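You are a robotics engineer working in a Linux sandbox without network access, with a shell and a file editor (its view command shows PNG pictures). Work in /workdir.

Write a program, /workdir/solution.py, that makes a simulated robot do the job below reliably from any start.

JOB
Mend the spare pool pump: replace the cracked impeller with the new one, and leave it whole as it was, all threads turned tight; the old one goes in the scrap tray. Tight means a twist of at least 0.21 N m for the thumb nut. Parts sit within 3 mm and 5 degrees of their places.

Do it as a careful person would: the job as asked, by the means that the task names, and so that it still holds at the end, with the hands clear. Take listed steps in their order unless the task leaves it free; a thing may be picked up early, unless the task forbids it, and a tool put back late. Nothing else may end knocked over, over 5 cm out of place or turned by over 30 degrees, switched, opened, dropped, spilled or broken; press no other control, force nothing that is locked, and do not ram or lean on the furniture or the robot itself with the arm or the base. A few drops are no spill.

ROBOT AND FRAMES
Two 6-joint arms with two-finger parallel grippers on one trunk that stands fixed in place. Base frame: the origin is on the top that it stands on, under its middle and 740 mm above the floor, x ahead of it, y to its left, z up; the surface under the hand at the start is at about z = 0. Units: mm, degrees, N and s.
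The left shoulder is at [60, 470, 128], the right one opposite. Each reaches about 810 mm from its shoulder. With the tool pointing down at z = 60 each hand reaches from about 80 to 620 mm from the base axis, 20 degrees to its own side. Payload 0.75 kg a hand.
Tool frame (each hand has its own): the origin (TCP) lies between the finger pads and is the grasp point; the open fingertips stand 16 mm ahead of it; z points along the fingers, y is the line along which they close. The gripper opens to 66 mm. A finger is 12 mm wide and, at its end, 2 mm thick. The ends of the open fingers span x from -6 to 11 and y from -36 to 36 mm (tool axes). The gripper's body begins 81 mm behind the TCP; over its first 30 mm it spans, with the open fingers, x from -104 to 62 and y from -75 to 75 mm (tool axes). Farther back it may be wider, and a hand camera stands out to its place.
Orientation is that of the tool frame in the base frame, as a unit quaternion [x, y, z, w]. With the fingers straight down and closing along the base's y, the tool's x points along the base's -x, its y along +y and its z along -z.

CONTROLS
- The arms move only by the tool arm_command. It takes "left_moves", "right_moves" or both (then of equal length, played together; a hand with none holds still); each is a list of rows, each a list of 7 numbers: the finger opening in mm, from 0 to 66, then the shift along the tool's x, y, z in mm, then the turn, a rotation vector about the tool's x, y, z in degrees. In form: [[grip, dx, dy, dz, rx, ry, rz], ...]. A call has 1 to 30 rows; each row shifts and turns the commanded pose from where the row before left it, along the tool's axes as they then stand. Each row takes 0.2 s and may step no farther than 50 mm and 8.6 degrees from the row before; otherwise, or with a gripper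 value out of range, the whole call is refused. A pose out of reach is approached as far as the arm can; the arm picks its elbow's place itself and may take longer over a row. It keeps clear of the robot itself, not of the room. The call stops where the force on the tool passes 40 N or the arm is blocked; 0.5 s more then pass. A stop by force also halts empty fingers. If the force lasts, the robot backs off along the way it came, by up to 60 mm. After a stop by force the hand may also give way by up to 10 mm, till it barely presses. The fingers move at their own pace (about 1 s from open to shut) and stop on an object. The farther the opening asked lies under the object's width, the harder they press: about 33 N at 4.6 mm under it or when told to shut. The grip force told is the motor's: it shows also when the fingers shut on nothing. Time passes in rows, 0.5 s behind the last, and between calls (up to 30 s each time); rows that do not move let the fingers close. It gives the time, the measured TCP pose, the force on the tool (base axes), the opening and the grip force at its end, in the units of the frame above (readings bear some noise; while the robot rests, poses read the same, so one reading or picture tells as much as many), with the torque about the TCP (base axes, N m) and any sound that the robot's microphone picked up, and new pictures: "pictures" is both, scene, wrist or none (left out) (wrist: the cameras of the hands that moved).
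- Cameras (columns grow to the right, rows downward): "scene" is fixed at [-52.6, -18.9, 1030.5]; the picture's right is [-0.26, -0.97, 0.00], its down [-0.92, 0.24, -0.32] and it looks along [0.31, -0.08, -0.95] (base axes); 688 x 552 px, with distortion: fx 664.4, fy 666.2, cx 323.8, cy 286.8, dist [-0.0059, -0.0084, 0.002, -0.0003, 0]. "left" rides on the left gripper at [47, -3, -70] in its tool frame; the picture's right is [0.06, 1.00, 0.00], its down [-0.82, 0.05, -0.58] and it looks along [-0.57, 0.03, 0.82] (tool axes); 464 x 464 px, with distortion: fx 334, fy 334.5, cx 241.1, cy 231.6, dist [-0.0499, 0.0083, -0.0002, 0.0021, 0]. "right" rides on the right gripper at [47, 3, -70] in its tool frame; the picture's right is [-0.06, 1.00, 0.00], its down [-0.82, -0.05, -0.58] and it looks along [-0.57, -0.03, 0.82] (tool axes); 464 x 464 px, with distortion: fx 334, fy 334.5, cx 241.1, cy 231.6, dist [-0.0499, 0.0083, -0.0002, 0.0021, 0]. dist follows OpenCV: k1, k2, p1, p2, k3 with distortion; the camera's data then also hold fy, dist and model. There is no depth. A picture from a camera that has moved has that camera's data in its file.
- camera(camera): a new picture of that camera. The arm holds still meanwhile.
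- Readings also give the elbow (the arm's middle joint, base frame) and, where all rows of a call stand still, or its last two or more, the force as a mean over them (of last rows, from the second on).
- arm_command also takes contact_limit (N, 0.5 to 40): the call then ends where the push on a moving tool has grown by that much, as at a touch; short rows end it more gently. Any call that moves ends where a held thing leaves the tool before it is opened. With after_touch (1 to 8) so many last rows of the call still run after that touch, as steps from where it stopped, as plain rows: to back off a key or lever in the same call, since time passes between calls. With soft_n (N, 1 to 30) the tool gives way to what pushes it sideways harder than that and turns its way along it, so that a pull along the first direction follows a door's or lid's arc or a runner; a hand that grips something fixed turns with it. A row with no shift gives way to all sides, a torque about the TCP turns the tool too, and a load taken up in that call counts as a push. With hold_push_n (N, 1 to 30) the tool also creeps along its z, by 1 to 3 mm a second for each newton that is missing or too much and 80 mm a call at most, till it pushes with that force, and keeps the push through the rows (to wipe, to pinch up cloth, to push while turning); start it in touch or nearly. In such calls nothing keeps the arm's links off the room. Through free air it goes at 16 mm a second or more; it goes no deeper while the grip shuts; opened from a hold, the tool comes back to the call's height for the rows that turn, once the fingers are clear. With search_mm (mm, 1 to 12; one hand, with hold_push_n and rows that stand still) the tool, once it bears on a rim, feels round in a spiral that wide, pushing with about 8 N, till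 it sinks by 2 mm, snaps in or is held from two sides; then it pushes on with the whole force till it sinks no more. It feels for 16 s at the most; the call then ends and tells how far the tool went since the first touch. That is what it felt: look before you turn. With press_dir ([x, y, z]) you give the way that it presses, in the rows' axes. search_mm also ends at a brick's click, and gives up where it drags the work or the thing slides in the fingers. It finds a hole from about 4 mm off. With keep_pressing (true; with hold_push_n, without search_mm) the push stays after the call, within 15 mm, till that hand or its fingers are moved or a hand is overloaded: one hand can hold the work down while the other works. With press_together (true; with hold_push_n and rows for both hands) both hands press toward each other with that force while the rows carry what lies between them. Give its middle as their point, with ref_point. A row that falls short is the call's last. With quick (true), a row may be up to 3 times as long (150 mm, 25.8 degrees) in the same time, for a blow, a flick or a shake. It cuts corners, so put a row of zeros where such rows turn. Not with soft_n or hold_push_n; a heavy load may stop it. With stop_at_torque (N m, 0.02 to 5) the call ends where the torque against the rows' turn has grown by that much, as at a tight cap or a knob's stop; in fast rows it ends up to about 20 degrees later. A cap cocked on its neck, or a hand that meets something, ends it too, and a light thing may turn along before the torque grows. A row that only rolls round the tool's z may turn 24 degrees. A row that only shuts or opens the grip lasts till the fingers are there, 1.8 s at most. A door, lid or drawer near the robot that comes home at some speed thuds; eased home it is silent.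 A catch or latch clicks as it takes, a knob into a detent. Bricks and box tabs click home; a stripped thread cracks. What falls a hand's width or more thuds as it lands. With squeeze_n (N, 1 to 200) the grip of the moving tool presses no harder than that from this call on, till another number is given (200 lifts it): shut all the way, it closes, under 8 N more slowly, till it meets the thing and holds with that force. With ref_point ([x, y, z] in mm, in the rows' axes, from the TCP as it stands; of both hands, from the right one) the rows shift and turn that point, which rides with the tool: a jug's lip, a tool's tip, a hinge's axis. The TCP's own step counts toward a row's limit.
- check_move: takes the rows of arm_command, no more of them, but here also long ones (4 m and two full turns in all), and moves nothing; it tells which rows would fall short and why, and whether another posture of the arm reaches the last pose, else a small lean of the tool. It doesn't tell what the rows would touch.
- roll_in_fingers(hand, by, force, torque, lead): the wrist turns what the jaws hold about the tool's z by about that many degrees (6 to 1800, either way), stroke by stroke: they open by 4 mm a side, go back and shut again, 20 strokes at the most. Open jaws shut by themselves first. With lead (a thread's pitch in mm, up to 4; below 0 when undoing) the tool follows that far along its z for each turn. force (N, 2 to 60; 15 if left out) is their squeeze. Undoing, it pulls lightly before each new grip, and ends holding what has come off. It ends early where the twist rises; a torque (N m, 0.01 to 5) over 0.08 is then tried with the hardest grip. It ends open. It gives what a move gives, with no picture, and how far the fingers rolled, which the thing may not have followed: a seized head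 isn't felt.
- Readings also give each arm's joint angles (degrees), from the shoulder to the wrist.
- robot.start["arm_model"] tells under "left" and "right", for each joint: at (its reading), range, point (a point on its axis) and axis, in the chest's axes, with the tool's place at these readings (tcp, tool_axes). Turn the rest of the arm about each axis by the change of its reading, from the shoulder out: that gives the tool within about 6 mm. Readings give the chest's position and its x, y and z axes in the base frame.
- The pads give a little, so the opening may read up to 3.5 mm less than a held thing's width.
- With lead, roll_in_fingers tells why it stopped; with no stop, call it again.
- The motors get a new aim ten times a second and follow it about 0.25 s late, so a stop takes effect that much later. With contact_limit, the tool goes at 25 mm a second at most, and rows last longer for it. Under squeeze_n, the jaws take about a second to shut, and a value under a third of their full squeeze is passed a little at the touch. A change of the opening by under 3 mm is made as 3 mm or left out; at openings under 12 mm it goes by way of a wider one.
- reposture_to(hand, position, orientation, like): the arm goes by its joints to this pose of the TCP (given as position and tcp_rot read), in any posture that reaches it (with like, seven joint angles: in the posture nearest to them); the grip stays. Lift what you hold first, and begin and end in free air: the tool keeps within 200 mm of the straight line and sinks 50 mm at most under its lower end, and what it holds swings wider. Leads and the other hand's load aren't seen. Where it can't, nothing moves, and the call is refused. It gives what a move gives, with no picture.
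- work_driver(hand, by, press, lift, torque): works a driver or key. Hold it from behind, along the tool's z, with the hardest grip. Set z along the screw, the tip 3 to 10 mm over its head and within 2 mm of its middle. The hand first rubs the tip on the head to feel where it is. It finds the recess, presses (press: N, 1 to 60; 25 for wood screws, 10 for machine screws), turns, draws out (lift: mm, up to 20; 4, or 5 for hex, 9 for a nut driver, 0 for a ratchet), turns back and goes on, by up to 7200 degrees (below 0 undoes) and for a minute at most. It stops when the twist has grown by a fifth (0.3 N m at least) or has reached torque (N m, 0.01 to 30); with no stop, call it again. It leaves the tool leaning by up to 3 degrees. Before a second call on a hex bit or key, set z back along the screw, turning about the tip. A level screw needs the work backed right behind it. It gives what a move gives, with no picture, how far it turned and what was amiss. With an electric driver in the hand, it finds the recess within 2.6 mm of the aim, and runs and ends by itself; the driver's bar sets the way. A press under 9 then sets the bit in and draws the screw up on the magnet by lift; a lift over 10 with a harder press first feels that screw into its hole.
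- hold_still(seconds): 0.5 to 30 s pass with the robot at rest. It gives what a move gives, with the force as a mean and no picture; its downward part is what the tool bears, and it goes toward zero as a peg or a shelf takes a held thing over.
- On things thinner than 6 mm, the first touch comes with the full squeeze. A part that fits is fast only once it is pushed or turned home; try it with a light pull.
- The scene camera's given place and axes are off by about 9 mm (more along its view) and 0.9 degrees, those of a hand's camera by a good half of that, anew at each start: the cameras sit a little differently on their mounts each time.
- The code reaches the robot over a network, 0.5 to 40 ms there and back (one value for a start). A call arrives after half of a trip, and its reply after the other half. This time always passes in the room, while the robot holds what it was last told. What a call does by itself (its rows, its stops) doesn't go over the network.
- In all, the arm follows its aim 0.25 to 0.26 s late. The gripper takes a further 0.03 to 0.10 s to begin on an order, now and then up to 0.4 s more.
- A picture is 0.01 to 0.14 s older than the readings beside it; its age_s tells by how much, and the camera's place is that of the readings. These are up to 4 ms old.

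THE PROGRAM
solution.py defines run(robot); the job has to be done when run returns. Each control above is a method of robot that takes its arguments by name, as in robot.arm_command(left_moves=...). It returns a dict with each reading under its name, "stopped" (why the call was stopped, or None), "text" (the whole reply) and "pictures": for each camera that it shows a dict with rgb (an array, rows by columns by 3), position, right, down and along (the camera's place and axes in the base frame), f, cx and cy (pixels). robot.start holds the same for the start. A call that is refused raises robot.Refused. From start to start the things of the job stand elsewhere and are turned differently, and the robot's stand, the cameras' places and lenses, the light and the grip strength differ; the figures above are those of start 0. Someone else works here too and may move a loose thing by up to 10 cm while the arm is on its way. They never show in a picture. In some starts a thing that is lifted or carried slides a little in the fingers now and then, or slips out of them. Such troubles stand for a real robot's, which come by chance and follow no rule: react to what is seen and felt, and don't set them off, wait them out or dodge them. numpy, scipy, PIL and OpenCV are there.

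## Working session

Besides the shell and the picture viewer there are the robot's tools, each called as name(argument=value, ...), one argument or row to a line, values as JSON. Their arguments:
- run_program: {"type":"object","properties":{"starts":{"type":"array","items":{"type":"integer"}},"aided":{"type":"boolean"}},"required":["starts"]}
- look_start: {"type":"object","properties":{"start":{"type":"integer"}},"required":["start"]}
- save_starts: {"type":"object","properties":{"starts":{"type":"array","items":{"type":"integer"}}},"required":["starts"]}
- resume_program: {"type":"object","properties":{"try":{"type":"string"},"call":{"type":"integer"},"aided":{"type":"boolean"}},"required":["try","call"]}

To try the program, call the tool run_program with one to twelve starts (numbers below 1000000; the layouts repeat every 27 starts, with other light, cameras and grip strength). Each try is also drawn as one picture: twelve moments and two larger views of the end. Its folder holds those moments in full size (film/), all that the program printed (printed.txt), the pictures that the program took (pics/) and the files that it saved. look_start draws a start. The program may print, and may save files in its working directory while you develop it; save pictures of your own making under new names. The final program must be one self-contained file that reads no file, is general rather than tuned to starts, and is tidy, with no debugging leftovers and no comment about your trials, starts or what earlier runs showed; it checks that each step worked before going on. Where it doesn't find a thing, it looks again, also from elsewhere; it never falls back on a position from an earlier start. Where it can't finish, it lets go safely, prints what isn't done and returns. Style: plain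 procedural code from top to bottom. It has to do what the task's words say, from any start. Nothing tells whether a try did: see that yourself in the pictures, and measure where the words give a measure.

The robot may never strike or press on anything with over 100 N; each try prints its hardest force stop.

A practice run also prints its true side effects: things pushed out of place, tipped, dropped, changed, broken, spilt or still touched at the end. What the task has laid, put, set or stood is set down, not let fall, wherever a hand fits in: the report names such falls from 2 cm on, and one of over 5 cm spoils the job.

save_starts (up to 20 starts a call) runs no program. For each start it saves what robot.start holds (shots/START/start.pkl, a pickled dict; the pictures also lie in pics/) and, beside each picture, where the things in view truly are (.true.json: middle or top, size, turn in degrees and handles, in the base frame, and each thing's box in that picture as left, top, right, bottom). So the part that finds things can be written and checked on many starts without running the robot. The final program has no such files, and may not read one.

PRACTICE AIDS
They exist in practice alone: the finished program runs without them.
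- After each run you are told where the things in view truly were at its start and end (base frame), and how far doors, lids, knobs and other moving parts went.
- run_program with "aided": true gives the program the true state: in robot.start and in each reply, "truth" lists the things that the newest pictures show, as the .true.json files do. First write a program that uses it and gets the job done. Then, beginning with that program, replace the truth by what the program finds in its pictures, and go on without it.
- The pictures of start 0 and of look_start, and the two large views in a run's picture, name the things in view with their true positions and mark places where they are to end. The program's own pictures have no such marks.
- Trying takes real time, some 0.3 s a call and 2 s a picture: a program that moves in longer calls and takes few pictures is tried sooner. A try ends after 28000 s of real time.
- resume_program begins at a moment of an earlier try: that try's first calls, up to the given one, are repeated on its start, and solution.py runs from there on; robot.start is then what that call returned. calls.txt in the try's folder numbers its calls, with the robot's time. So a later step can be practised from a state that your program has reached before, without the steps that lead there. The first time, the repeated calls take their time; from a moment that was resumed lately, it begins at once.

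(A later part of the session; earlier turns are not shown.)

```bash
cd /workdir/dev; cat p2_calib.py p3_parts.py
```

```text
# ---------------------------------------------------------------- cameras

def make_view(picture, hand=None):
    """A picture with its camera's data; that of a hand also with the arm's readings and corrections."""
    u, _, vt = np.linalg.svd(np.array([picture["right"], picture["down"], picture["along"]], float).T)
    view = {"rgb": np.asarray(picture["rgb"]), "at": np.array(picture["position"], float), "rot": u @ vt,
            "lens": np.array([[picture["f"], 0, picture["cx"]], [0, picture.get("fy", picture["f"]), picture["cy"]],
                              [0, 0, 1]], float),
            "dist": np.array(picture.get("dist", np.zeros(5)), float), "hand": hand}
    if hand:
        view["q"], view["opening"] = read_joints(hand), opening(hand)
        point, rot = forward(hand, view["q"])
        view["read_at"], view["read_rot"] = rot.T @ (view["at"] - point), rot.T @ view["rot"]
        view = corrected(view, ARM[hand]["offset"], ARM[hand]["shift"], ARM[hand]["mount"])
    return view


def corrected(view, offset, shift, mount):
    point, rot = forward(view["hand"], view["q"] + offset)
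    return dict(view, tcp=point + shift, tool=rot, at=point + shift + rot @ (view["read_at"] + mount[:3]),
                rot=rot @ to_matrix(mount[3:]) @ view["read_rot"])


def look(robot, hand, tag=""):
    """A picture from a hand at rest."""
    view = make_view(set_grip(robot, hand, ARM[hand]["grip"], pictures="wrist")["pictures"][hand], hand)
    keep(view, tag)  # DEV
    return view


def project(view, points):
    local = (np.asarray(points, float) - view["at"]) @ view["rot"]
    depth = np.maximum(local[..., 2], 1e-3)
    x, y = np.clip(local[..., 0] / depth, -2, 2), np.clip(local[..., 1] / depth, -2, 2)
    k1, k2, p1, p2, k3 = view["dist"]
    r2 = x * x + y * y
    radial = 1 + r2 * (k1 + r2 * (k2 + r2 * k3))
    bent = np.stack([x * radial + 2 * p1 * x * y + p2 * (r2 + 2 * x * x),
                     y * radial + p1 * (r2 + 2 * y * y) + 2 * p2 * x * y], -1)
    return bent * np.diag(view["lens"])[:2] + view["lens"][:2, 2]


def rays(view, pixels):
    flat = cv2.undistortPoints(np.array(pixels, float).reshape(-1, 1, 2), view["lens"], view["dist"])[:, 0]
    return np.c_[flat, np.ones(len(flat))] @ view["rot"].T


def on_level(view, pixels, z):
    """Where the pixels' rays meet the level z."""
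    ray = rays(view, pixels) if len(pixels) else np.zeros((0, 3))
    return view["at"] + ray * ((z - view["at"][2]) / np.minimum(ray[:, 2:], -1e-3))


def sample(image, pixels):
    return map_coordinates(image, [pixels[..., 1], pixels[..., 0]], order=1, mode="nearest")


def inside(view, pixels, border=2):
    rows, columns = view["rgb"].shape[:2]
    return np.all((pixels >= border) & (pixels <= [columns - 1 - border, rows - 1 - border]), -1)


def brightness(view):
    return view["rgb"].astype(np.float32).mean(2)


def redness(view):
    rgb = cv2.GaussianBlur(view["rgb"].astype(np.float32), (0, 0), 0.7)
    return (rgb[..., 0] - np.maximum(rgb[..., 1], rgb[..., 2])) / (rgb[..., 0] + 25)


def red_patches(view, z):
    """The pixels at the middle of the red patches that would be of a nut's size on the level z."""
    _, _, stats, middles = cv2.connectedComponentsWithStats((redness(view) > 0.33).astype(np.uint8))
    areas = stats[:, 4] * ((on_level(view, middles, z) - view["at"]) @ view["rot"][:, 2] / view["lens"][0, 0]) ** 2
    return middles[(areas > 250) & (areas < 1800)]


def nut_holes(view):
    """The pixels at the middle of the holes in the red nuts' tops."""
    red = gaussian_filter(view["rgb"][..., 0].astype(np.float32) - view["rgb"][..., 1:].max(2), 0.6)
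    filled = cv2.morphologyEx(red, cv2.MORPH_CLOSE, cv2.getStructuringElement(cv2.MORPH_ELLIPSE, (31, 31)))
    count, labels, stats, _ = cv2.connectedComponentsWithStats(((red < 0.6 * filled) & (filled > 45)).astype(np.uint8))
    is_red, found = redness(view) > 0.33, []
    for label in range(1, count):
        left, top, width, height, area = stats[label]
        if not 12 < area < 700 or max(width, height) > 32:
            continue
        hole = cv2.dilate((labels == label).astype(np.uint8), np.ones((5, 5), np.uint8))
        ring = cv2.dilate(hole, np.ones((5, 5), np.uint8)) > hole
        level = np.median(red[ring])
        if is_red[ring].mean() < 0.97 or np.percentile(red[ring], 4) < 0.75 * level or \
                not inside(view, np.array([[left, top], [left + width, top + height]]), 3).all():
            continue
        weight = np.clip((0.85 * level - red) / (0.3 * level), 0, 1) * hole
        rows, columns = np.nonzero(weight)
        found.append(np.average(np.c_[columns, rows], axis=0, weights=weight[rows, columns]))
    return np.array(found).reshape(-1, 2)


# ---------------------------------------------------------------- calibration

STUD_SPACING, NUT_TOP = 45.6, 211.0


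def studs(centre, yaw, z):
    corners = STUD_SPACING * np.array([[-1, 1, 0], [1, 1, 0], [1, -1, 0], [-1, -1, 0]])
    return at_height(centre, z) + corners @ rot_z(yaw).T


def finger_corner(side, width):
    return np.array([-1.52, side * (width / 2 - 0.1), FINGERTIP])


def finger_corners(views):
    """The pixels of the open fingertips' far corners, from the outline that all views have in common."""
    view = views[0]
    grey = gaussian_filter(np.log(np.max([brightness(v) for v in views], axis=0) + 15), 0.7)
    slope = np.gradient(grey)
    found = []
    for side in (-1, 1):
        corner = finger_corner(side, view["opening"])
        tip, inner = corner + [10, 0, 0], corner + [-3.5, 0.8 * side, -25]
        pixels = project(view, view["tcp"] + np.array([corner, tip, inner]) @ view["tool"].T)
        edges = []
        for end in pixels[1:]:
            along = (end - pixels[0]) / length(end - pixels[0])
            outward = np.array([along[1], -along[0]]) * np.sign(-side * along[1])
            edges.append((pixels[0] + np.linspace(0.15, 0.8, 16)[:, None] * (end - pixels[0]), outward))
        shifts = np.stack(np.meshgrid(np.arange(-60, 61), np.arange(-60, 61)), -1).reshape(-1, 2)
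        scores = []
        for points, outward in edges:
            rise = gaussian_filter(slope[1] * outward[0] + slope[0] * outward[1], 1.5)
            scores.append(np.sqrt(np.maximum(sample(rise, points + shifts[:, None]), 0)).mean(1))
        shift = shifts[np.argmax(scores[0] * scores[1])]
        lines = []
        for points, outward in edges:
            steps = np.arange(-7, 7.01, 0.25)
            profile = sample(np.exp(grey), (points + shift)[:, None] + steps[:, None] * outward)
            low, high = profile[:, :4].mean(1, keepdims=True), profile[:, -4:].mean(1, keepdims=True)
            share = np.clip(((profile - low) / np.maximum(high - low, 1) - 0.25) / 0.5, 0, 1)
            crossing = points + shift + (7.125 - 0.25 * share.sum(1))[:, None] * outward
            dx, dy, x, y = cv2.fitLine(crossing.astype(np.float32), cv2.DIST_L1, 0, 1e-3, 1e-3).ravel()
            lines.append(np.cross([x, y, 1], [x + dx, y + dy, 1.0]))
        meeting = np.cross(*lines)
        found.append(meeting[:2] / meeting[2])
    return np.array(found)


def viewing_pose(hand, target, tilt, turn, distance, above=0.14):
    """A pose from which the target shows in the upper half of the picture, clear of the fingers."""
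    rot = facing(hand, target, tilt) @ rot_z(turn)
    sight = rot @ (np.array([-0.57, 0, 0.82]) + above * np.array([0.82, 0, 0.58]))
    return target - distance * sight / length(sight) - rot @ [47, 0, -70], rot


def overhead_pose(hand, spot, z):
    """A pose from which the camera looks straight down, over the spot or as near to it as the arm gets."""
    for share in np.linspace(1, 0.3, 36):
        point = at_height(SHOULDER[hand][:2] + share * (spot[:2] - SHOULDER[hand][:2]), z)
        rot = facing(hand, point, 35) @ rot_z(160 * SIDE[hand])
        if reaches(hand, point, rot, 2):
            break
    return point, rot


def find_pump(robot, hand):
    """Looks down from place after place for four red nuts in a square; gives the view, their middle and turn."""
    spots = [np.array([x, y * SIDE[hand]], float) for x, y in ((300, 60), (400, 180), (200, -60), (420, -60), (220, 250))]
    for spot in ([JOB["pump"]] if "pump" in JOB else []) + spots:
        swing(robot, hand, *overhead_pose(hand, spot, 390))
        view = look(robot, hand, "pump")
        view["holes"] = red_patches(view, NUT_TOP - 3)
        found = on_level(view, view["holes"], NUT_TOP)
        for one, other in combinations(found, 2):
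            centre, yaw = at_height((one + other) / 2, 0), wrap(bearing(one - other) - 45, 90)
            if np.linalg.norm(found[:, None] - studs(centre, yaw, NUT_TOP), axis=2).min(0).max() < 16:
                return view, centre, yaw
    raise Trouble("the %s hand's camera doesn't find the pump" % hand)


def paired(view, nuts, slack, gate):
    """Which nuts a view's holes belong to, if all of them may be off together by slack; and their pixels."""
    gaps = nuts - on_level(view, view["holes"], NUT_TOP)[:, None]
    shifts = sorted([np.zeros(3)] + [gap for gap in gaps.reshape(-1, 3) if length(gap) < slack], key=length)
    gaps = max((np.linalg.norm(gaps - shift, axis=2) for shift in shifts), key=lambda rest: np.sum(rest < gate))
    near = gaps.min(1) < gate
    return gaps.argmin(1)[near], view["holes"][near]


def fit_arm(hand, views, corners, pump_known):
    """Fits the joints' offsets, the camera's mount and the pump's place to the nuts and fingertips seen."""
    arm = ARM[hand]
    spread = np.r_[1, 0.4, 0.5, 3, 1.5, 3, [6] * 3, [6] * 3, [0.5] * 3, [1e-3 if pump_known else 200] * 3]

    def model(x):
        nuts = studs(JOB["pump"] + [x[15], x[16], 0], JOB["yaw"] + x[17], NUT_TOP)
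        return [corrected(view, x[:6], x[6:9], x[9:15]) for view in views], nuts

    def misses(x, pairs):
        seen, nuts = model(x)
        out = [(project(view, nuts[which]) - pixels).ravel() for view, (which, pixels) in zip(seen, pairs)]
        if corners is not None:
            tips = np.array([finger_corner(side, views[0]["opening"]) for side in (-1, 1)])
            out.append((project(seen[0], seen[0]["tcp"] + tips @ seen[0]["tool"].T) - corners).ravel())
        return np.concatenate(out + [0.3 * x / spread])

    x = np.r_[arm["offset"], arm["shift"], arm["mount"], 0, 0, 0]
    for slack, gate, scale in ((100 if len(views) == 1 else 60, 20, 8), (0, 12, 1), (0, 3, 0.4)):
        seen, nuts = model(x)
        pairs = [paired(view, nuts, slack, gate) for view in seen]
        x = least_squares(misses, x, args=(pairs,), loss="soft_l1", f_scale=scale, x_scale=np.minimum(spread, 5)).x
    count = sum(len(which) for which, _ in pairs)
    rest = misses(x, pairs)[:-len(x)]
    note("fit", hand, count, "off", x[:6], "shift", x[6:9], "mount", x[9:15], "pump", x[15:], "med", np.median(np.abs(rest)), "max", np.abs(rest).max(initial=0), "tips", rest[-4:])  # DEV
    arm["offset"], arm["shift"], arm["mount"] = x[:6], x[6:9], x[9:15]
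    JOB["pump"], JOB["yaw"] = JOB["pump"] + [x[15], x[16], 0], JOB["yaw"] + x[17]
    return count, float(np.median(np.abs(rest))) if count else 99.0


def calibrate(robot, hand):
    """Looks at the four nuts from several sides and learns where this hand and its camera truly are."""
    pump_known = "pump" in JOB
    view, centre, yaw = find_pump(robot, hand)
    if not pump_known:
        JOB["pump"], JOB["yaw"] = centre, yaw
    fit_arm(hand, [view], None, pump_known)
    views = [dict(view, holes=nut_holes(view))]
    for tilt, turn, distance in ((10, 110, 220), (22, 55, 190), (0, 35, 175), (28, 0, 180), (0, -35, 175),
                                 (22, -55, 190), (5, -100, 190), (10, 0, 200), (5, 90, 180)):
        for extra in np.arange(0, 50, 2.5):
            point, rot = viewing_pose(hand, at_height(JOB["pump"], NUT_TOP), tilt + extra, turn * SIDE[hand], distance)
            point[2] = max(point[2], 270)
            if reaches(hand, point, rot, 2):
                swing(robot, hand, point, rot)
                view = look(robot, hand, "calib")
                views.append(dict(view, holes=nut_holes(view)))
                break
        if len(views) in (2, 4):
            fit_arm(hand, views, None, pump_known)
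    count, rest = fit_arm(hand, views, finger_corners(views), pump_known)
    if count < 14 or rest > 0.8:
        raise Trouble("the %s hand's camera can't make out the nuts" % hand)

# ---------------------------------------------------------------- the parts and how they are seen

def ring(radius, z, centre=(0, 0), start=0, end=360):
    angles = np.radians(np.linspace(start, end, int(max(radius * (end - start) / 150, 14)), endpoint=False))
    return at_height(centre, z) + radius * np.c_[np.cos(angles), np.sin(angles), 0 * angles]


def line(start, end):
    return np.linspace(start, end, int(length(np.subtract(end, start)) / 3) + 2)


def vane_edge(side):
    radii = np.linspace(15, 37.5, 13)
    angles = np.radians(115.7 - 2.57 * (radii - 25) - 0.0016 * (radii - 25) ** 2)
    middle = np.c_[radii * np.cos(angles), radii * np.sin(angles), np.full(len(radii), 12.2)]
    normal = np.cross(np.gradient(middle, axis=0), UP)
    return middle + 1.5 * side * normal / np.linalg.norm(normal, axis=1, keepdims=True)


def repeated(curves, count):
    return [curve @ rot_z(360 * i / count).T for i in range(count) for curve in curves]


def shape(name, curves, solids, **facts):
    """A kind of part, from its foot's middle: its edges and its upright cylinders (x, y, radius, top)."""
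    tangents = np.concatenate([np.gradient(curve, axis=0, edge_order=2) for curve in curves])
    solids = np.array(solids, float)
    return dict(facts, name=name, points=np.concatenate(curves), solids=solids, height=solids[:, 3].max(),
                tangents=tangents / np.linalg.norm(tangents, axis=1, keepdims=True),
                radius=(np.hypot(solids[:, 0], solids[:, 1]) + solids[:, 2]).max())


# period: the turn after which its edges look the same; fits: that after which it fits its seat again;
# grip, width: the height and width of its hold; foot, entry: its foot's height when seated and when it first
# meets its guides; likeness: the agreement from which a match counts.
BOSSES = STUD_SPACING * np.array([[-1, 1], [1, 1], [1, -1], [-1, -1]])
NUT = shape("nut", [ring(14.6, 19, end=180), ring(14.6, 19, start=180), ring(3.2, 19)], [(0, 0, 14.6, 19)],
            period=1, fits=1, grip=15, width=29, foot=192, entry=202, likeness=0.3)
IMPELLER = shape("impeller", [ring(9.5, 31.3), ring(11.55, 29.2), ring(40.1, 3.1)]
                 + repeated([vane_edge(-1), vane_edge(1)], 6), [(0, 0, 40.1, 3.1), (0, 0, 11.55, 29.2)],
                 period=60, fits=60, grip=24, width=23, foot=142, entry=163, likeness=0.42)
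DIFFUSER = shape("diffuser", [ring(14.85, 46.3), ring(19.7, 46.3), ring(46, 25.9)]
                 + repeated([line((25, side, 28.5), (42, side, 28.5)) for side in (-0.9, 0.9)], 12),
                 [(0, 0, 46, 25.9), (0, 0, 19.7, 46.3)],
                 period=30, fits=360, grip=40, width=40, foot=138, entry=160, likeness=0.3)
HOUSING = shape("housing", [ring(15.9, 86), ring(23.8, 86)]
                + repeated([ring(54.4, 53.7, start=-34, end=36), ring(3.65, 53.7, BOSSES[1]),
                            ring(8.8, 53.7, BOSSES[1], -80, 170)], 4),
                [(0, 0, 54.4, 53.7), (0, 0, 23.8, 86), (-66, 0, 17, 49)] + [(x, y, 8.8, 53.7) for x, y in BOSSES],
                period=90, fits=360, grip=69, width=48, foot=138, entry=202, likeness=0.3)
TRAY = shape("tray", repeated([line((half, -52, 30), (half, 52, 30)) for half in (62, 65)], 4), [(0, 0, 86, 30)],
             period=90, grip=30, likeness=0.6)


def tones(view):
    """The picture with its dark tones stretched."""
    return np.sqrt(view["rgb"].astype(np.float32) + 6)


def behind_fingers(view, points):
    """Which points the hand's own fingers hide or touch in the picture."""
    camera = (view["at"] - view["tcp"]) @ view["tool"]
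    ray = (points - view["at"]) @ view["tool"]
    hidden = np.zeros(points.shape[:-1], bool)
    for back in (-1, 2, 6, 11, 17, 24, 32, 41, 50, 60):
        share = (FINGERTIP - back - camera[2]) / np.maximum(ray[..., 2], 1e-3)
        x, y = camera[0] + share * ray[..., 0], np.abs(camera[1] + share * ray[..., 1]) - view["opening"] / 2
        hidden |= (share < 1.05) & (y > -1) & (y < 5 + 0.36 * back) & (x > -3.5 - 0.36 * back) & (x < 11 + 0.4 * back)
    return hidden


def in_sight(view, kind, at, rot):
    """Which of a part's edge points the picture shows."""
    points = at + kind["points"] @ rot.T
    seen = inside(view, project(view, points), 5) & ~behind_fingers(view, points)
    ray = (view["at"] - at) @ rot - kind["points"]
    for x, y, radius, top in kind["solids"]:
        rise = (top - kind["points"][:, 2]) / ray[:, 2]
        nearest = np.sum(([x, y] - kind["points"][:, :2]) * ray[:, :2], 1) / (np.sum(ray[:, :2] ** 2, 1) + 1e-9)
        passing = kind["points"][:, :2] + np.clip(nearest, 0, np.maximum(rise, 0))[:, None] * ray[:, :2] - [x, y]
        seen &= (rise < 1e-4) | (np.linalg.norm(passing, axis=1) > radius - 0.1)
    return seen


def flattened(view, image, at, rot, half, cell):
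    """The image as it lies on a square round a point, with the mask of what the picture shows of it."""
    steps = cell * np.arange(-half, half + 1)
    points = at + steps[None, :, None] * rot[:, 0] + steps[:, None, None] * rot[:, 1]
    pixels = project(view, points).astype(np.float32)
    coarse = points[::4, ::4]
    ahead = (coarse - view["at"]) @ view["rot"][:, 2] > 0.6 * np.linalg.norm(coarse - view["at"], axis=2)
    clear = np.repeat(np.repeat(ahead & ~behind_fingers(view, coarse), 4, 0), 4, 1)[:len(steps), :len(steps)]
    return cv2.remap(image, pixels[..., 0], pixels[..., 1], cv2.INTER_LINEAR), clear & inside(view, pixels)


def match(view, kind, at, rot, within, turns, taken=()):
    """Slides and turns a part's outline in its plane, not onto the taken places; gives the best agreement
    (0 to 1), place and rotation."""
    cell = 1.0 if within < 40 else 1.4
    size, span = int(kind["radius"] / cell) + 3, int(within / cell)
    blur = 0.45 * cell * view["lens"][0, 0] / length(at + rot[:, 2] * kind["height"] - view["at"])
    image, scores = cv2.GaussianBlur(tones(view), (0, 0), max(blur, 0.5)), np.zeros((len(turns), 2 * span + 1, 2 * span + 1))
    for z in np.unique(kind["points"][:, 2]):
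        flat, clear = flattened(view, image, at + z * rot[:, 2], rot, size + span, cell)
        dy, dx = np.gradient(flat, axis=(0, 1))
        weight = clear / ((dx * dx + dy * dy).sum(2) + 0.06)
        fields = [cv2.GaussianBlur(field.sum(2) * weight.astype(np.float32), (0, 0), 0.5)
                  for field in (dy * dy - dx * dx, -2 * dx * dy)]
        level = kind["points"][:, 2] == z
        for score, turn in zip(scores, turns):
            spots = np.round(kind["points"][level] @ rot_z(turn).T / cell).astype(int) + size
            angles = 2 * (np.arctan2(kind["tangents"][level, 1], kind["tangents"][level, 0]) + np.radians(turn))
            for field, share in zip(fields, (np.cos(angles), np.sin(angles))):
                pattern = np.zeros((2 * size + 1, 2 * size + 1), np.float32)
                np.add.at(pattern, (spots[:, 1], spots[:, 0]), share)
                score += cv2.matchTemplate(field, pattern, cv2.TM_CCORR)
    columns, rows = np.meshgrid(*[cell * np.arange(-span, span + 1)] * 2)
    for x, y, _ in [(place - at) @ rot for place in taken]:
        scores[:, np.hypot(columns - x, rows - y) < 25] = 0
    turn, row, column = np.unravel_index(scores.argmax(), scores.shape)
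    return (scores.max() / len(kind["points"]), at + cell * rot @ [column - span, row - span, 0],
            rot @ rot_z(turns[turn]))


def edge_gaps(view, image, kind, at, rot, window):
    """For the edge points in sight: the nearest edge in the picture, the way across it and its strength."""
    seen = np.flatnonzero(in_sight(view, kind, at, rot))
    points = at + kind["points"][seen] @ rot.T
    pixels = project(view, points)
    along = project(view, points + 0.1 * kind["tangents"][seen] @ rot.T) - pixels
    across = along[:, ::-1] * [1, -1] / np.linalg.norm(along, axis=1, keepdims=True)
    steps = np.arange(-2 * window - 1, 2 * window + 1.01, 0.5)
    probes = pixels[:, None] + steps[:, None] * across[:, None]
    slope = np.linalg.norm([np.gradient(sample(image[..., c], probes), 0.5, axis=1) for c in range(3)], axis=0)
    before, here, after = slope[:, :-2], slope[:, 1:-1], slope[:, 2:]
    merit = np.where((here >= before) & (here > after), np.sqrt(here) * np.exp(-0.5 * (steps[1:-1] / window) ** 2), 0)
    best = np.arange(len(seen)), merit.argmax(1)
    offset = steps[1:-1][best[1]] + 0.25 * (after[best] - before[best]) / np.maximum(
        2 * here[best] - before[best] - after[best], 1e-6)
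    strength = np.where(merit[best] > 0, here[best] ** 2 / (here[best] ** 2 + 0.04), 0)
    return seen, pixels + np.clip(offset, steps[0], steps[-1])[:, None] * across, across, strength


def refine(view, kind, at, rot, axes, spread):
    """Fits a part's pose to the picture's edges. It may shift along and turn about the axes by about spread;
    also gives the share of its outline in sight that lies on edges."""
    image, x = cv2.GaussianBlur(tones(view), (0, 0), 0.8), np.zeros(6)
    pivot = at + kind["grip"] * rot[:, 2]
    per_mm = view["lens"][0, 0] / length(pivot - view["at"])

    def pose(x):
        turned = to_matrix(axes @ x[3:]) @ rot
        return pivot + axes @ x[:3] - kind["grip"] * turned[:, 2], turned

    def gaps(x, seen, edges, across):
        moved, turned = pose(x)
        return np.sum((project(view, moved + kind["points"][seen] @ turned.T) - edges) * across, 1)

    def misses(x, seen, edges, across, strength):
        return np.r_[gaps(x, seen, edges, across) * strength, x / spread]

    for window in (1.2, 1.0, 0.7, 0.5, 0.4):
        found = edge_gaps(view, image, kind, *pose(x), max(window * per_mm, 1.0))
        if len(found[0]) < 12:
            return at, rot, 0.0
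        x = least_squares(misses, x, args=found, loss="cauchy", f_scale=max(0.4 * window * per_mm, 0.5),
                          x_scale=np.minimum(spread, 1), max_nfev=8).x
    return *pose(x), float(np.mean((np.abs(gaps(x, *found[:3])) < max(0.35 * per_mm, 0.8)) * found[3]))
```

```bash
cd /workdir/dev; cat p4_plan.py p5_handle.py
```

```text
# ---------------------------------------------------------------- room to move

MAP_CELL, MAP_HALF = 5.0, 130
MAP = np.stack(np.meshgrid(*[MAP_CELL * np.arange(-MAP_HALF, MAP_HALF + 1)] * 2), -1)
CLEAR_HEIGHT = 262.0
PAD = np.array([3.5, 0, 7.0])


def map_table(view):
    """Marks where a view shows bare table, which is its commonest light colour."""
    flat, clear = flattened(view, cv2.medianBlur(view["rgb"], 5), np.zeros(3), np.eye(3), MAP_HALF, MAP_CELL)
    colour = np.log(flat + 8.0) @ np.array([[1, 0, -1], [1, -2, 1], [1 / 3] * 3]).T
    light = clear & (colour[..., 2] > np.percentile(colour[clear, 2], 75) - 0.5)
    bare = clear & np.all(np.abs(colour - np.median(colour[light], 0)) < [0.075, 0.06, 0.45], -1)
    JOB["bare"] = JOB.get("bare", False) | (cv2.morphologyEx(bare.astype(np.uint8), cv2.MORPH_OPEN, np.ones((7, 7))) > 0)
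    JOB["seen"] = JOB.get("seen", False) | clear


def finish_map():
    """Works out how far each spot is from the bare table's border, and from things that have no model."""
    known, bare = np.zeros(MAP.shape[:2], bool), JOB["bare"].copy()
    for x, y, radius, _ in obstacles():
        known |= np.linalg.norm(MAP - [x, y], axis=2) < radius + 12
    bare |= np.linalg.norm(MAP - PARTS["new impeller"]["at"][:2], axis=2) < IMPELLER["radius"] + 15
    strange = cv2.morphologyEx((JOB["seen"] & ~bare & ~known).astype(np.uint8), cv2.MORPH_OPEN, np.ones((8, 8)))
    JOB["free"] = MAP_CELL * distance_transform_edt(cv2.morphologyEx(bare.astype(np.uint8), cv2.MORPH_CLOSE, np.ones((3, 3))))
    JOB["strange"] = MAP_CELL * distance_transform_edt(strange == 0)


def on_map(name, points):
    return sample(JOB[name], points[..., :2] / MAP_CELL + MAP_HALF)


def obstacles(*skipped):
    """The pump, the robot's stand and the parts on the table as upright cylinders (x, y, radius, top)."""
    fixed = [(*JOB["pump"][:2], 88, 145), (*JOB["pump"][:2], 78, 215), (0, 0, 40, 900)]
    fixed += [(*shoulder[:2], *size) for shoulder in SHOULDER.values() for size in ((110, 30), (60, 220))]
    return np.array(fixed + [(*part["at"][:2], part["kind"]["radius"], part["kind"]["height"])
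                             for name, part in PARTS.items() if part["where"] == "table" and name not in skipped])


def arm_balls(hand, point, rot, width):
    """Balls (x, y, z, radius) that hold the open fingers, the gripper, its camera, the wrist and the forearm."""
    balls = np.array([(4, side * (width / 2 + out), z, radius) for side in (-1, 1)
                      for out, z, radius in ((2, 10, 7), (5, -8, 14), (8, -40, 28))]
                     + [(0, y, -91, 27) for y in (-56, -19, 19, 56)] + [(0, 0, z, 42) for z in (-130, -170, -210)]
                     + [(53, 0, -81, 20), (-50, 0, -118, 44), (-90, 0, -118, 44)], float)
    a = inverse(hand, point, rot) * SENSE[hand]
    back = -(rot_z(a[0]) @ rot_y(a[1] + a[2]))[:, 2]
    forearm = point - HAND * rot[:, 2] + np.outer([60, 120, 180, 240], back)
    return np.r_[np.c_[point + balls[:, :3] @ rot.T, balls[:, 3]], np.c_[forearm, [36] * 4]]


def raised(hand, point, rot, z):
    """The pose at the height z over a point, leaned outward as far as the arm needs."""
    across = np.cross(point - SHOULDER[hand], UP)
    for lean in np.arange(0, 60, 2.0):
        leaned = to_matrix(across / length(across) * lean) @ rot
        if reaches(hand, at_height(point, z), leaned):
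            return at_height(point, z), leaned
    return None


def ascent(hand, point, rot, z, step=30.0):
    """The poses on the way straight up to the height z; None stands for those out of reach."""
    return [raised(hand, point, rot, level)
            for level in np.linspace(point[2], z, int(np.ceil(max(z - point[2], 0) / step)) + 1)[1:]]


def clear_height(kind):
    """How high the hand carries a part of this kind."""
    return max(CLEAR_HEIGHT, 228.0 + kind["grip"])


def awkwardness(hand, name, point, rot, *skipped):
    """Grows as the hand, at a part on the table or on its way up from there, comes near other things."""
    kind = PARTS[name]["kind"]
    if not (reaches(hand, point, rot, 6) and reaches(hand, point + 40 * UP, rot, 2)):
        return np.inf
    poses = [(point, rot)] + ascent(hand, point, rot, clear_height(kind), 90)
    if any(pose is None for pose in poses):
        return np.inf
    balls, things = np.concatenate([arm_balls(hand, *pose, kind["width"] + 16) for pose in poses]), obstacles(name, *skipped)
    aside = np.maximum(np.linalg.norm(balls[:, None, :2] - things[:, :2], axis=2) - things[:, 2], 0)
    room = (np.hypot(aside, np.maximum(balls[:, None, 2] - things[:, 3], 0)) - balls[:, 3:]).min()
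    low = balls[balls[:, 2] - balls[:, 3] < 270]
    strange = (on_map("strange", low) + 0.15 * low[:, 2] - low[:, 3]).min()
    return (max(30 - room, 0) / 8) ** 2 + (max(40 - strange, 0) / 14) ** 2


def travel(robot, hand, point, rot, clear=CLEAR_HEIGHT):
    """Goes straight up to the clear height, across, and straight down to the pose."""
    start = planned_pose(hand)
    up, down = ascent(hand, *start, clear), ascent(hand, point, rot, clear)[::-1] + [(point, rot)]
    if any(pose is None for pose in up + down) or not reaches(hand, point, rot, -4):
        raise Trouble("a place is out of the %s arm's reach" % hand)
    up, down = [joints_for(hand, *pose) for pose in up], [joints_for(hand, *pose) for pose in down]
    if play(robot, hand, up + joint_path(hand, (up or [ARM[hand]["q"]])[-1], down[0]) + down[1:])["stopped"]:
        raise Trouble("the %s hand was stopped on its way" % hand)


def go_home(robot, hand):
    home = np.array([300.0, 470 * SIDE[hand], 330])
    if length(planned_pose(hand)[0] - home) > 40:
        travel(robot, hand, home, DOWN)


def other(hand):
    return "right" if hand == "left" else "left"


# ---------------------------------------------------------------- holds and places

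def hold_for(kind, heading, tilt, pad=PAD):
    """A part's pose in the tool's frame, for fingers that lean by tilt toward a heading of the part."""
    rot = (rot_z(heading) @ rot_y(-tilt) @ DOWN).T
    return pad - kind["grip"] * rot[:, 2], rot


def tool_for(at, rot, hold):
    """The tool's pose at which a held part has this pose."""
    tool = rot @ hold[1].T
    return at - tool @ hold[0], tool


def turned_to(hand, at, rot, hold, turn=0.0, period=1e-6):
    """A part's pose, spun by whole periods so that the hand is turned from its outward heading by about turn."""
    off = wrap(bearing(-tool_for(at, rot, hold)[1][:, 0]) - bearing(at - SHOULDER[hand]) - turn)
    return at, rot_z(wrap(off, period) - off) @ rot


def seat_strain(hand, name, hold):
    """How badly a hold suits the way between the part's seat and the end of its guides."""
    kind = PARTS[name]["kind"]
    at, rot = turned_to(hand, *PARTS[name]["seat"], hold, period=kind["fits"])
    point, tool = tool_for(at, rot, hold)
    if not (reaches(hand, point, tool, 4) and reaches(hand, point + (kind["entry"] + 14 - kind["foot"]) * UP, tool, 4)):
        return np.inf
    if kind is IMPELLER and tool[2, 2] > -np.cos(np.radians(17)):
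        return np.inf
    return (wrap(bearing(-tool[:, 0]) - bearing(at - SHOULDER[hand])) / 25) ** 2


def best_hold(hand, name, to_seat):
    """The hold by which a hand best takes a part from where it is, and how awkward that is."""
    part, best = PARTS[name], (np.inf, None)
    tilts, pad = (0, 5, 10, 15, 20, 25, 30), PAD
    if part["kind"] is NUT and to_seat:
        tilt, pad, _ = nut_grip(hand, name)
        tilts, to_seat = (tilt,), False
    outward = bearing(part["at"] - SHOULDER[hand]) - bearing(part["rot"][:, 0])
    for tilt in tilts:
        for turn in sorted(range(-170, 171, 10), key=abs):
            hold, cost = hold_for(part["kind"], outward + turn, tilt, pad), tilt / 6 + abs(turn) / 120
            if cost < best[0] and (to_seat or part["where"] == "pump"):
                cost += seat_strain(hand, name, hold)
            if cost < best[0] and part["where"] != "pump":
                cost += awkwardness(hand, name, *tool_for(part["at"], part["rot"], hold))
            if cost < best[0]:
                best = cost, hold
    return best


def best_turn(hand, name, at, *skipped):
    """The upright pose at a spot in which the held part is best set down, and how awkward that is."""
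    hold = PARTS[name]["hold"]
    poses = [(abs(turn) / 120, turned_to(hand, at, np.eye(3), hold, turn)) for turn in range(-150, 151, 25)]
    return min(((cost + awkwardness(hand, name, *tool_for(*pose, hold), *skipped), pose) for cost, pose in poses),
               key=lambda choice: choice[0])


def parking_place(hand, name, taker):
    """A pose on the bare table for the held part, apart from all else, where the taker can get it again.
    Small parts go into small gaps, and the ground that both hands reach stays free where it can."""
    radius, things = PARTS[name]["kind"]["radius"], obstacles(name)
    spots = MAP[::2, ::2].reshape(-1, 2)
    gaps = np.linalg.norm(spots[:, None] - things[:, :2], axis=2) - things[:, 2] - radius
    room = np.minimum(on_map("free", spots) + 10 - radius, gaps.min(1))
    reach = {one: np.linalg.norm(spots - SHOULDER[one][:2], axis=1) for one in SIDE}
    cost = (np.maximum(40 - room, 0) / 15) ** 2 + room / 150 + np.linalg.norm(spots - JOB["pump"][:2], axis=1) / 300
    cost += (np.maximum(175 - np.linalg.norm(spots, axis=1), 0) / 25) ** 2 + (np.maximum(110 - spots[:, 0], 0) / 25) ** 2
    cost += (np.maximum(190 - np.linalg.norm(spots - JOB["pump"][:2], axis=1), 0) / 20) ** 2
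    for one in {hand, taker}:
        cost += (np.maximum(reach[one] - (470 if hand == taker else 530), 0) / 25) ** 2 + (np.maximum(240 - reach[one], 0) / 25) ** 2
    cost += 1.0 * (hand == taker) * (reach[other(hand)] < 560 + radius)
    best = (np.inf, None)
    for i in np.argsort(np.where(room > 15, cost, np.inf))[:150]:
        if cost[i] < best[0] - 0.2 and room[i] > 15:
            extra, pose = best_turn(hand, name, at_height(spots[i], 0))
            best = min(best, (cost[i] + extra, pose), key=lambda choice: choice[0])
    note("parking", name, best[0], best[1] and best[1][0])  # DEV
    if best[0] > 60:
        raise Trouble("there is no room to put down the " + name)
    return best[1]


# ---------------------------------------------------------------- finding parts

SURVEY = [(190, 40), (340, 150), (200, 270), (330, 430)]


def add_part(name, kind, where, at=(0, 0, 0), yaw=0.0):
    PARTS[name] = {"kind": kind, "where": where, "at": np.array(at, float), "rot": rot_z(yaw)}
    PARTS[name]["seat"] = PARTS[name]["at"], PARTS[name]["rot"]


def sight(view, name, within, around=None):
    """Looks for a standing part near its last known place, or round another; takes the pose, if it is there."""
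    part, kind = PARTS[name], PARTS[name]["kind"]
    at, rot = part["at"] if around is None else at_height(around, 0), rot_z(bearing(part["rot"][:, 0]))
    taken = [one["at"] for one in PARTS.values() if one is not part and one["kind"] is kind and one["where"] == "table"]
    if kind is NUT and around is not None:
        spots = [at_height(spot, 0) for spot in on_level(view, red_patches(view, 16), 16)]
        spots = [spot for spot in spots if on_map("free", spot[None])[0] > 0 and all(length(spot - t) > 20 for t in taken)]
        if not spots:
            return False
        at, within = min(spots, key=lambda spot: length(spot - part["at"])), 8
    count = max(int(kind["period"] / 3.7), 1)
    score, at, rot = match(view, kind, at, rot, within, wrap(np.arange(count) * kind["period"] / count, kind["period"]), taken)
    lean = 0.01 if kind is NUT or around is not None else 0.5
    at, rot, quality = refine(view, kind, at, rot, np.eye(3), np.array([2, 2, 1.5, lean, lean, 0.01 if kind is NUT else 3]))
    note("sight", name, "score", score, "q", quality, at, bearing(rot[:, 0]), np.degrees(rot[:2, 2]), "moved", at - part["at"], dev_truth(name, at))  # DEV
    if score < kind["likeness"] or quality < 0.45 or (kind is NUT and not is_red(view, at, rot)):
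        return False
    part["at"], part["rot"] = at, rot
    return True


def is_red(view, at, rot):
    points = at + ring(9, 19) @ rot.T
    return np.median(sample(redness(view), project(view, points))) > 0.3


def pipe_turn(view, part):
    """By how much the housing is turned from its supposed pose, by the side on which its dark pipe shows."""
    shades, light = [], np.percentile(brightness(view), 75)
    for turn in (0, 90, 180, 270):
        points = part["at"] + np.array([(-x, y, 44) for x in (68, 74) for y in (-6, 0, 6)]) @ (part["rot"] @ rot_z(turn)).T
        pixels = project(view, points)
        shown = inside(view, pixels).all() and not behind_fingers(view, points).any()
        shades.append(sample(brightness(view), pixels).mean() / light if shown else 0.4)
    note("pipe", np.array(shades))  # DEV
    return rot_z(90 * int(np.argmin(shades)))


def look_down(robot, hand, spot):
    """A picture of the table round a spot, which shows beyond the fingers."""
    go_home(robot, other(hand))
    ARM[hand]["grip"] = 66.0
    toward = SHOULDER[hand][:2] - spot[:2]
    travel(robot, hand, *overhead_pose(hand, spot[:2] + toward / length(toward) * min(70, length(toward) - 220), 320))
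    return look(robot, hand, "down")


def survey(robot, hand):
    """Maps this hand's side of the table and looks there for the new impeller and the tray."""
    for x, y in SURVEY:
        travel(robot, hand, *overhead_pose(hand, np.array([x, y * SIDE[hand]], float), 320))
        view = look(robot, hand, "survey")
        map_table(view)
        for name, part in PARTS.items():
            if part["where"] == "lost" and sight(view, name, 260, view["at"]):
                part["where"] = "table"


def nearer_hand(spot):
    return "left" if spot[1] > 0 else "right"


def search(robot, name):
    """Looks for a part from above: round its last known place, then all over the table."""
    part = PARTS[name]
    last, first = part["at"][:2], nearer_hand(part["at"])
    spots = [(first, last + shift) for shift in ([0, 0], [70, 70], [-70, -70], [70, -70], [-70, 70])]
    spots += [(hand, np.array([x, y * SIDE[hand]], float)) for hand in (first, other(first))
              for x, y in ((200, -20), (400, -20), (420, 220), (220, 200), (400, 420))]
    for hand, spot in spots:
        view = look_down(robot, hand, spot)
        if sight(view, name, 260, view["at"]):
            if part["kind"] is HOUSING:
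                part["rot"] = part["rot"] @ pipe_turn(view, part)
            part["where"] = "table"
            return
    raise Trouble("the %s can't be found" % name)


# ---------------------------------------------------------------- taking and putting down

def lose(name, why):
    if PARTS[name]["where"] != "pump":
        PARTS[name]["where"] = "lost"
    raise Trouble("the %s %s" % (name, why))


def holds(hand, name):
    return -3.3 < opening(hand) - PARTS[name]["kind"]["width"] < 3 and ARM[hand]["grip"] == 0


def held_pose(hand, name):
    point, tool = true_pose(hand)
    at, rot = PARTS[name]["hold"]
    return point + tool @ at, tool @ rot


def come_round(robot, hand, name, hold):
    """Brings the open fingers round a part, checking from just above and from there that it is in its place."""
    part, kind = PARTS[name], PARTS[name]["kind"]
    go_home(robot, other(hand))
    ARM[hand]["grip"], above = kind["width"] + 15.0, (kind["height"] - kind["grip"] + 22) * UP
    point, tool = tool_for(part["at"], part["rot"], hold)
    travel(robot, hand, point + above, tool)
    if not sight(look(robot, hand, "hover"), name, 12):
        lose(name, "isn't where it was")
    if length(to_vector(tool.T @ tool_for(part["at"], part["rot"], hold)[1])) > 9:
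        raise Trouble("the %s has been turned" % name)
    point, tool = tool_for(part["at"], part["rot"], hold)
    glide(robot, hand, point + above, tool, 6)
    settle(robot, hand, point + above, tool, 1.5, 2)
    if glide(robot, hand, point, tool, 5)["stopped"] or lag(hand)[2] > 4:
        lose(name, "or something else is under the fingertips")
    if not sight(look(robot, hand, "around"), name, 6):
        lose(name, "isn't between the fingers")
    settle(robot, hand, *tool_for(part["at"], part["rot"], hold), 0.9, 3)


def close_on(robot, hand, name, hold):
    set_grip(robot, hand, 0)
    note("closed", name, opening(hand), lag(hand), NOW[hand + "_grip_force"])  # DEV
    if not holds(hand, name):
        lose(name, "isn't in the grip")
    PARTS[name]["hold"], ARM[hand]["held"] = hold, name


def pick(robot, hand, name, to_seat=False):
    """Takes a part from the table, or off the pump, and lifts it clear."""
    part, kind = PARTS[name], PARTS[name]["kind"]
    cost, hold = best_hold(hand, name, to_seat)
    note("PICK", hand, name, cost)  # DEV
    if cost > 60:
        raise Trouble("the %s hand can't get at the %s" % (hand, name))
    come_round(robot, hand, name, hold)
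    close_on(robot, hand, name, hold)
    rise = 12.0
    if part["where"] == "pump":
        rise = kind["entry"] + 8 - part["at"][2]
        if not part.get("was out"):
            part["seat"] = part["at"], part["rot"]
    shift_by(robot, hand, rise * UP, 4)
    note("lifted", opening(hand), lag(hand), NOW[hand + "_ft_force"])  # DEV
    if NOW["stopped"] or lag(hand)[2] < -5:
        raise Trouble("the %s doesn't come away" % name)
    part["where"], part["was out"] = "hand", True
    check_hold(robot, hand, name)


def check_hold(robot, hand, name):
    """Measures how the part sits in the fingers."""
    part, kind = PARTS[name], PARTS[name]["kind"]
    view = look(robot, hand, "held")
    if not holds(hand, name):
        raise Trouble("the %s has slipped out" % name)
    score, at, rot = match(view, kind, *held_pose(hand, name), 7, [0] if kind is NUT else np.arange(-6, 7, 3))
    at, rot, quality = refine(view, kind, at, rot, view["tool"], np.array([3, 1, 3, 1, 3, 0.01 if kind is NUT else 3]))
    hold = view["tool"].T @ (at - view["tcp"]), view["tool"].T @ rot
    note("hold", name, "score", score, "q", quality, hold[0] + kind["grip"] * hold[1][:, 2], "d", hold[0] - part["hold"][0], to_vector(hold[1] @ part["hold"][1].T), "at", at, bearing(rot[:, 0]), dev_truth(name, at))  # DEV
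    if quality < 0.4:
        raise Trouble("the %s doesn't show in the grip" % name)
    part["hold"] = hold


def lower(robot, hand, depth, press=3.5):
    """Goes down by depth in short stages, or until the hand is held back by press."""
    count = int(np.ceil(depth / 3.5))
    for _ in range(count):
        shift_by(robot, hand, -UP * depth / count, 2)
        note("  lower", true_pose(hand)[0], lag(hand), NOW[hand + "_ft_force"])  # DEV
        if NOW["stopped"] or lag(hand)[2] > press:
            break


def relax(robot, hand, keep=0.5):
    """Takes the push off what the hand rests on."""
    point, rot = planned_pose(hand)
    glide(robot, hand, at_height(point, true_pose(hand)[0][2] - keep), rot, 3)


def let_go(robot, hand, name, where):
    """Opens the fingers and lifts them clear of the part."""
    part, kind = PARTS[name], PARTS[name]["kind"]
    at, rot = held_pose(hand, name)
    part["at"], part["rot"], part["where"] = at, rot_z(bearing(rot[:, 0])), where
    del ARM[hand]["held"]
    set_grip(robot, hand, kind["width"] + 15)
    shift_by(robot, hand, (kind["height"] - kind["grip"] + 22) * UP, 8)


def set_down(robot, hand, name, at, rot):
    """Stands the held part at a pose on the table, and looks that it stands there."""
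    part, kind = PARTS[name], PARTS[name]["kind"]
    travel(robot, hand, *tool_for(at + 40 * UP, rot, part["hold"]), clear_height(kind))
    check_hold(robot, hand, name)
    glide(robot, hand, *tool_for(at + 7 * UP, rot, part["hold"]), 5)
    if not NOW["stopped"] and lag(hand)[2] < 4:
        lower(robot, hand, 21)
    if not holds(hand, name) or abs(held_pose(hand, name)[0][2] - at[2]) > 7:
        raise Trouble("the %s doesn't come down on its place" % name)
    relax(robot, hand)
    let_go(robot, hand, name, "table")
    if not sight(look(robot, hand, "parked"), name, 12):
        lose(name, "doesn't stand where it was put")


def park(robot, hand, name, taker=None):
    set_down(robot, hand, name, *parking_place(hand, name, taker or hand))


def fetch(robot, hand, name, to_seat=False):
    """Gets a part from the table into this hand; from an awkward spot, either hand first moves it to a better one."""
    if PARTS[name]["where"] == "lost":
        search(robot, name)
    cost = best_hold(hand, name, to_seat)[0]
    if cost > 8:
        easier, mover = min((best_hold(one, name, False)[0], one) for one in SIDE)
        if easier + 4 < cost:
            pick(robot, mover, name)
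            park(robot, mover, name, hand)
    pick(robot, hand, name, to_seat)


# ---------------------------------------------------------------- fitting parts to the pump

PROBES = [np.zeros(3)] + [radius * rot_z(angle)[:, 0] for radius, count in ((1.2, 6), (2.4, 10))
                          for angle in np.arange(count) * 360 / count]


def feel_in(robot, hand, name, at, rot, start, goal):
    """Lowers the held part over a pose from the height start until its foot is under the height goal; where it
    lands on something, tries round about."""
    hold, kind = PARTS[name]["hold"], PARTS[name]["kind"]
    for i, probe in enumerate(PROBES):
        spin = rot_z((0, 1, -1)[i % 3] * 70 / kind["radius"] * (kind is not NUT))
        point, tool = tool_for(at_height(at + probe, start), spin @ rot, hold)
        glide(robot, hand, point, tool, 4)
        settle(robot, hand, point, tool, 0.5, 4)
        lower(robot, hand, start - goal + 6, 4.5)
        foot = held_pose(hand, name)[0][2]
        note("probe", name, i, "foot", foot, lag(hand), dev_truth(name, at))  # DEV
        if not holds(hand, name):
            break
        if foot < goal:
            return
        start = min(foot + 3.5, start)
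        glide(robot, hand, *tool_for(at_height(at + probe, start), spin @ rot, hold), 3)
    raise Trouble("the %s doesn't go in" % name)


def fit(robot, hand, name):
    """Brings the held impeller, diffuser or housing to its seat, and looks that it sits there."""
    part, kind = PARTS[name], PARTS[name]["kind"]
    at, rot = turned_to(hand, *part["seat"], part["hold"], period=kind["fits"])
    travel(robot, hand, *tool_for(at_height(at, kind["entry"] + 13), rot, part["hold"]), clear_height(kind))
    check_hold(robot, hand, name)
    feel_in(robot, hand, name, at, rot, kind["entry"] + 4, at[2] + (11 if kind is IMPELLER else 2))
    if kind is IMPELLER:
        lower(robot, hand, held_pose(hand, name)[0][2] - at[2] + 6, 9)
    relax(robot, hand)
    let_go(robot, hand, name, "pump")


def sits(robot, hand, name):
    """Looks from just above whether a part is in its seat."""
    part, kind = PARTS[name], PARTS[name]["kind"]
    seen = sight(look(robot, hand, "fitted"), name, 6)
    off, turn = part["at"] - part["seat"][0], bearing(part["rot"][:, 0]) - bearing(part["seat"][1][:, 0])
    note("FITTED", name, seen, off, wrap(turn, kind["fits"]), np.degrees(part["rot"][:2, 2]))  # DEV
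    return seen and length(off[:2]) < 2.5 and off[2] < 1.6 and abs(wrap(turn, kind["fits"])) < 4
```

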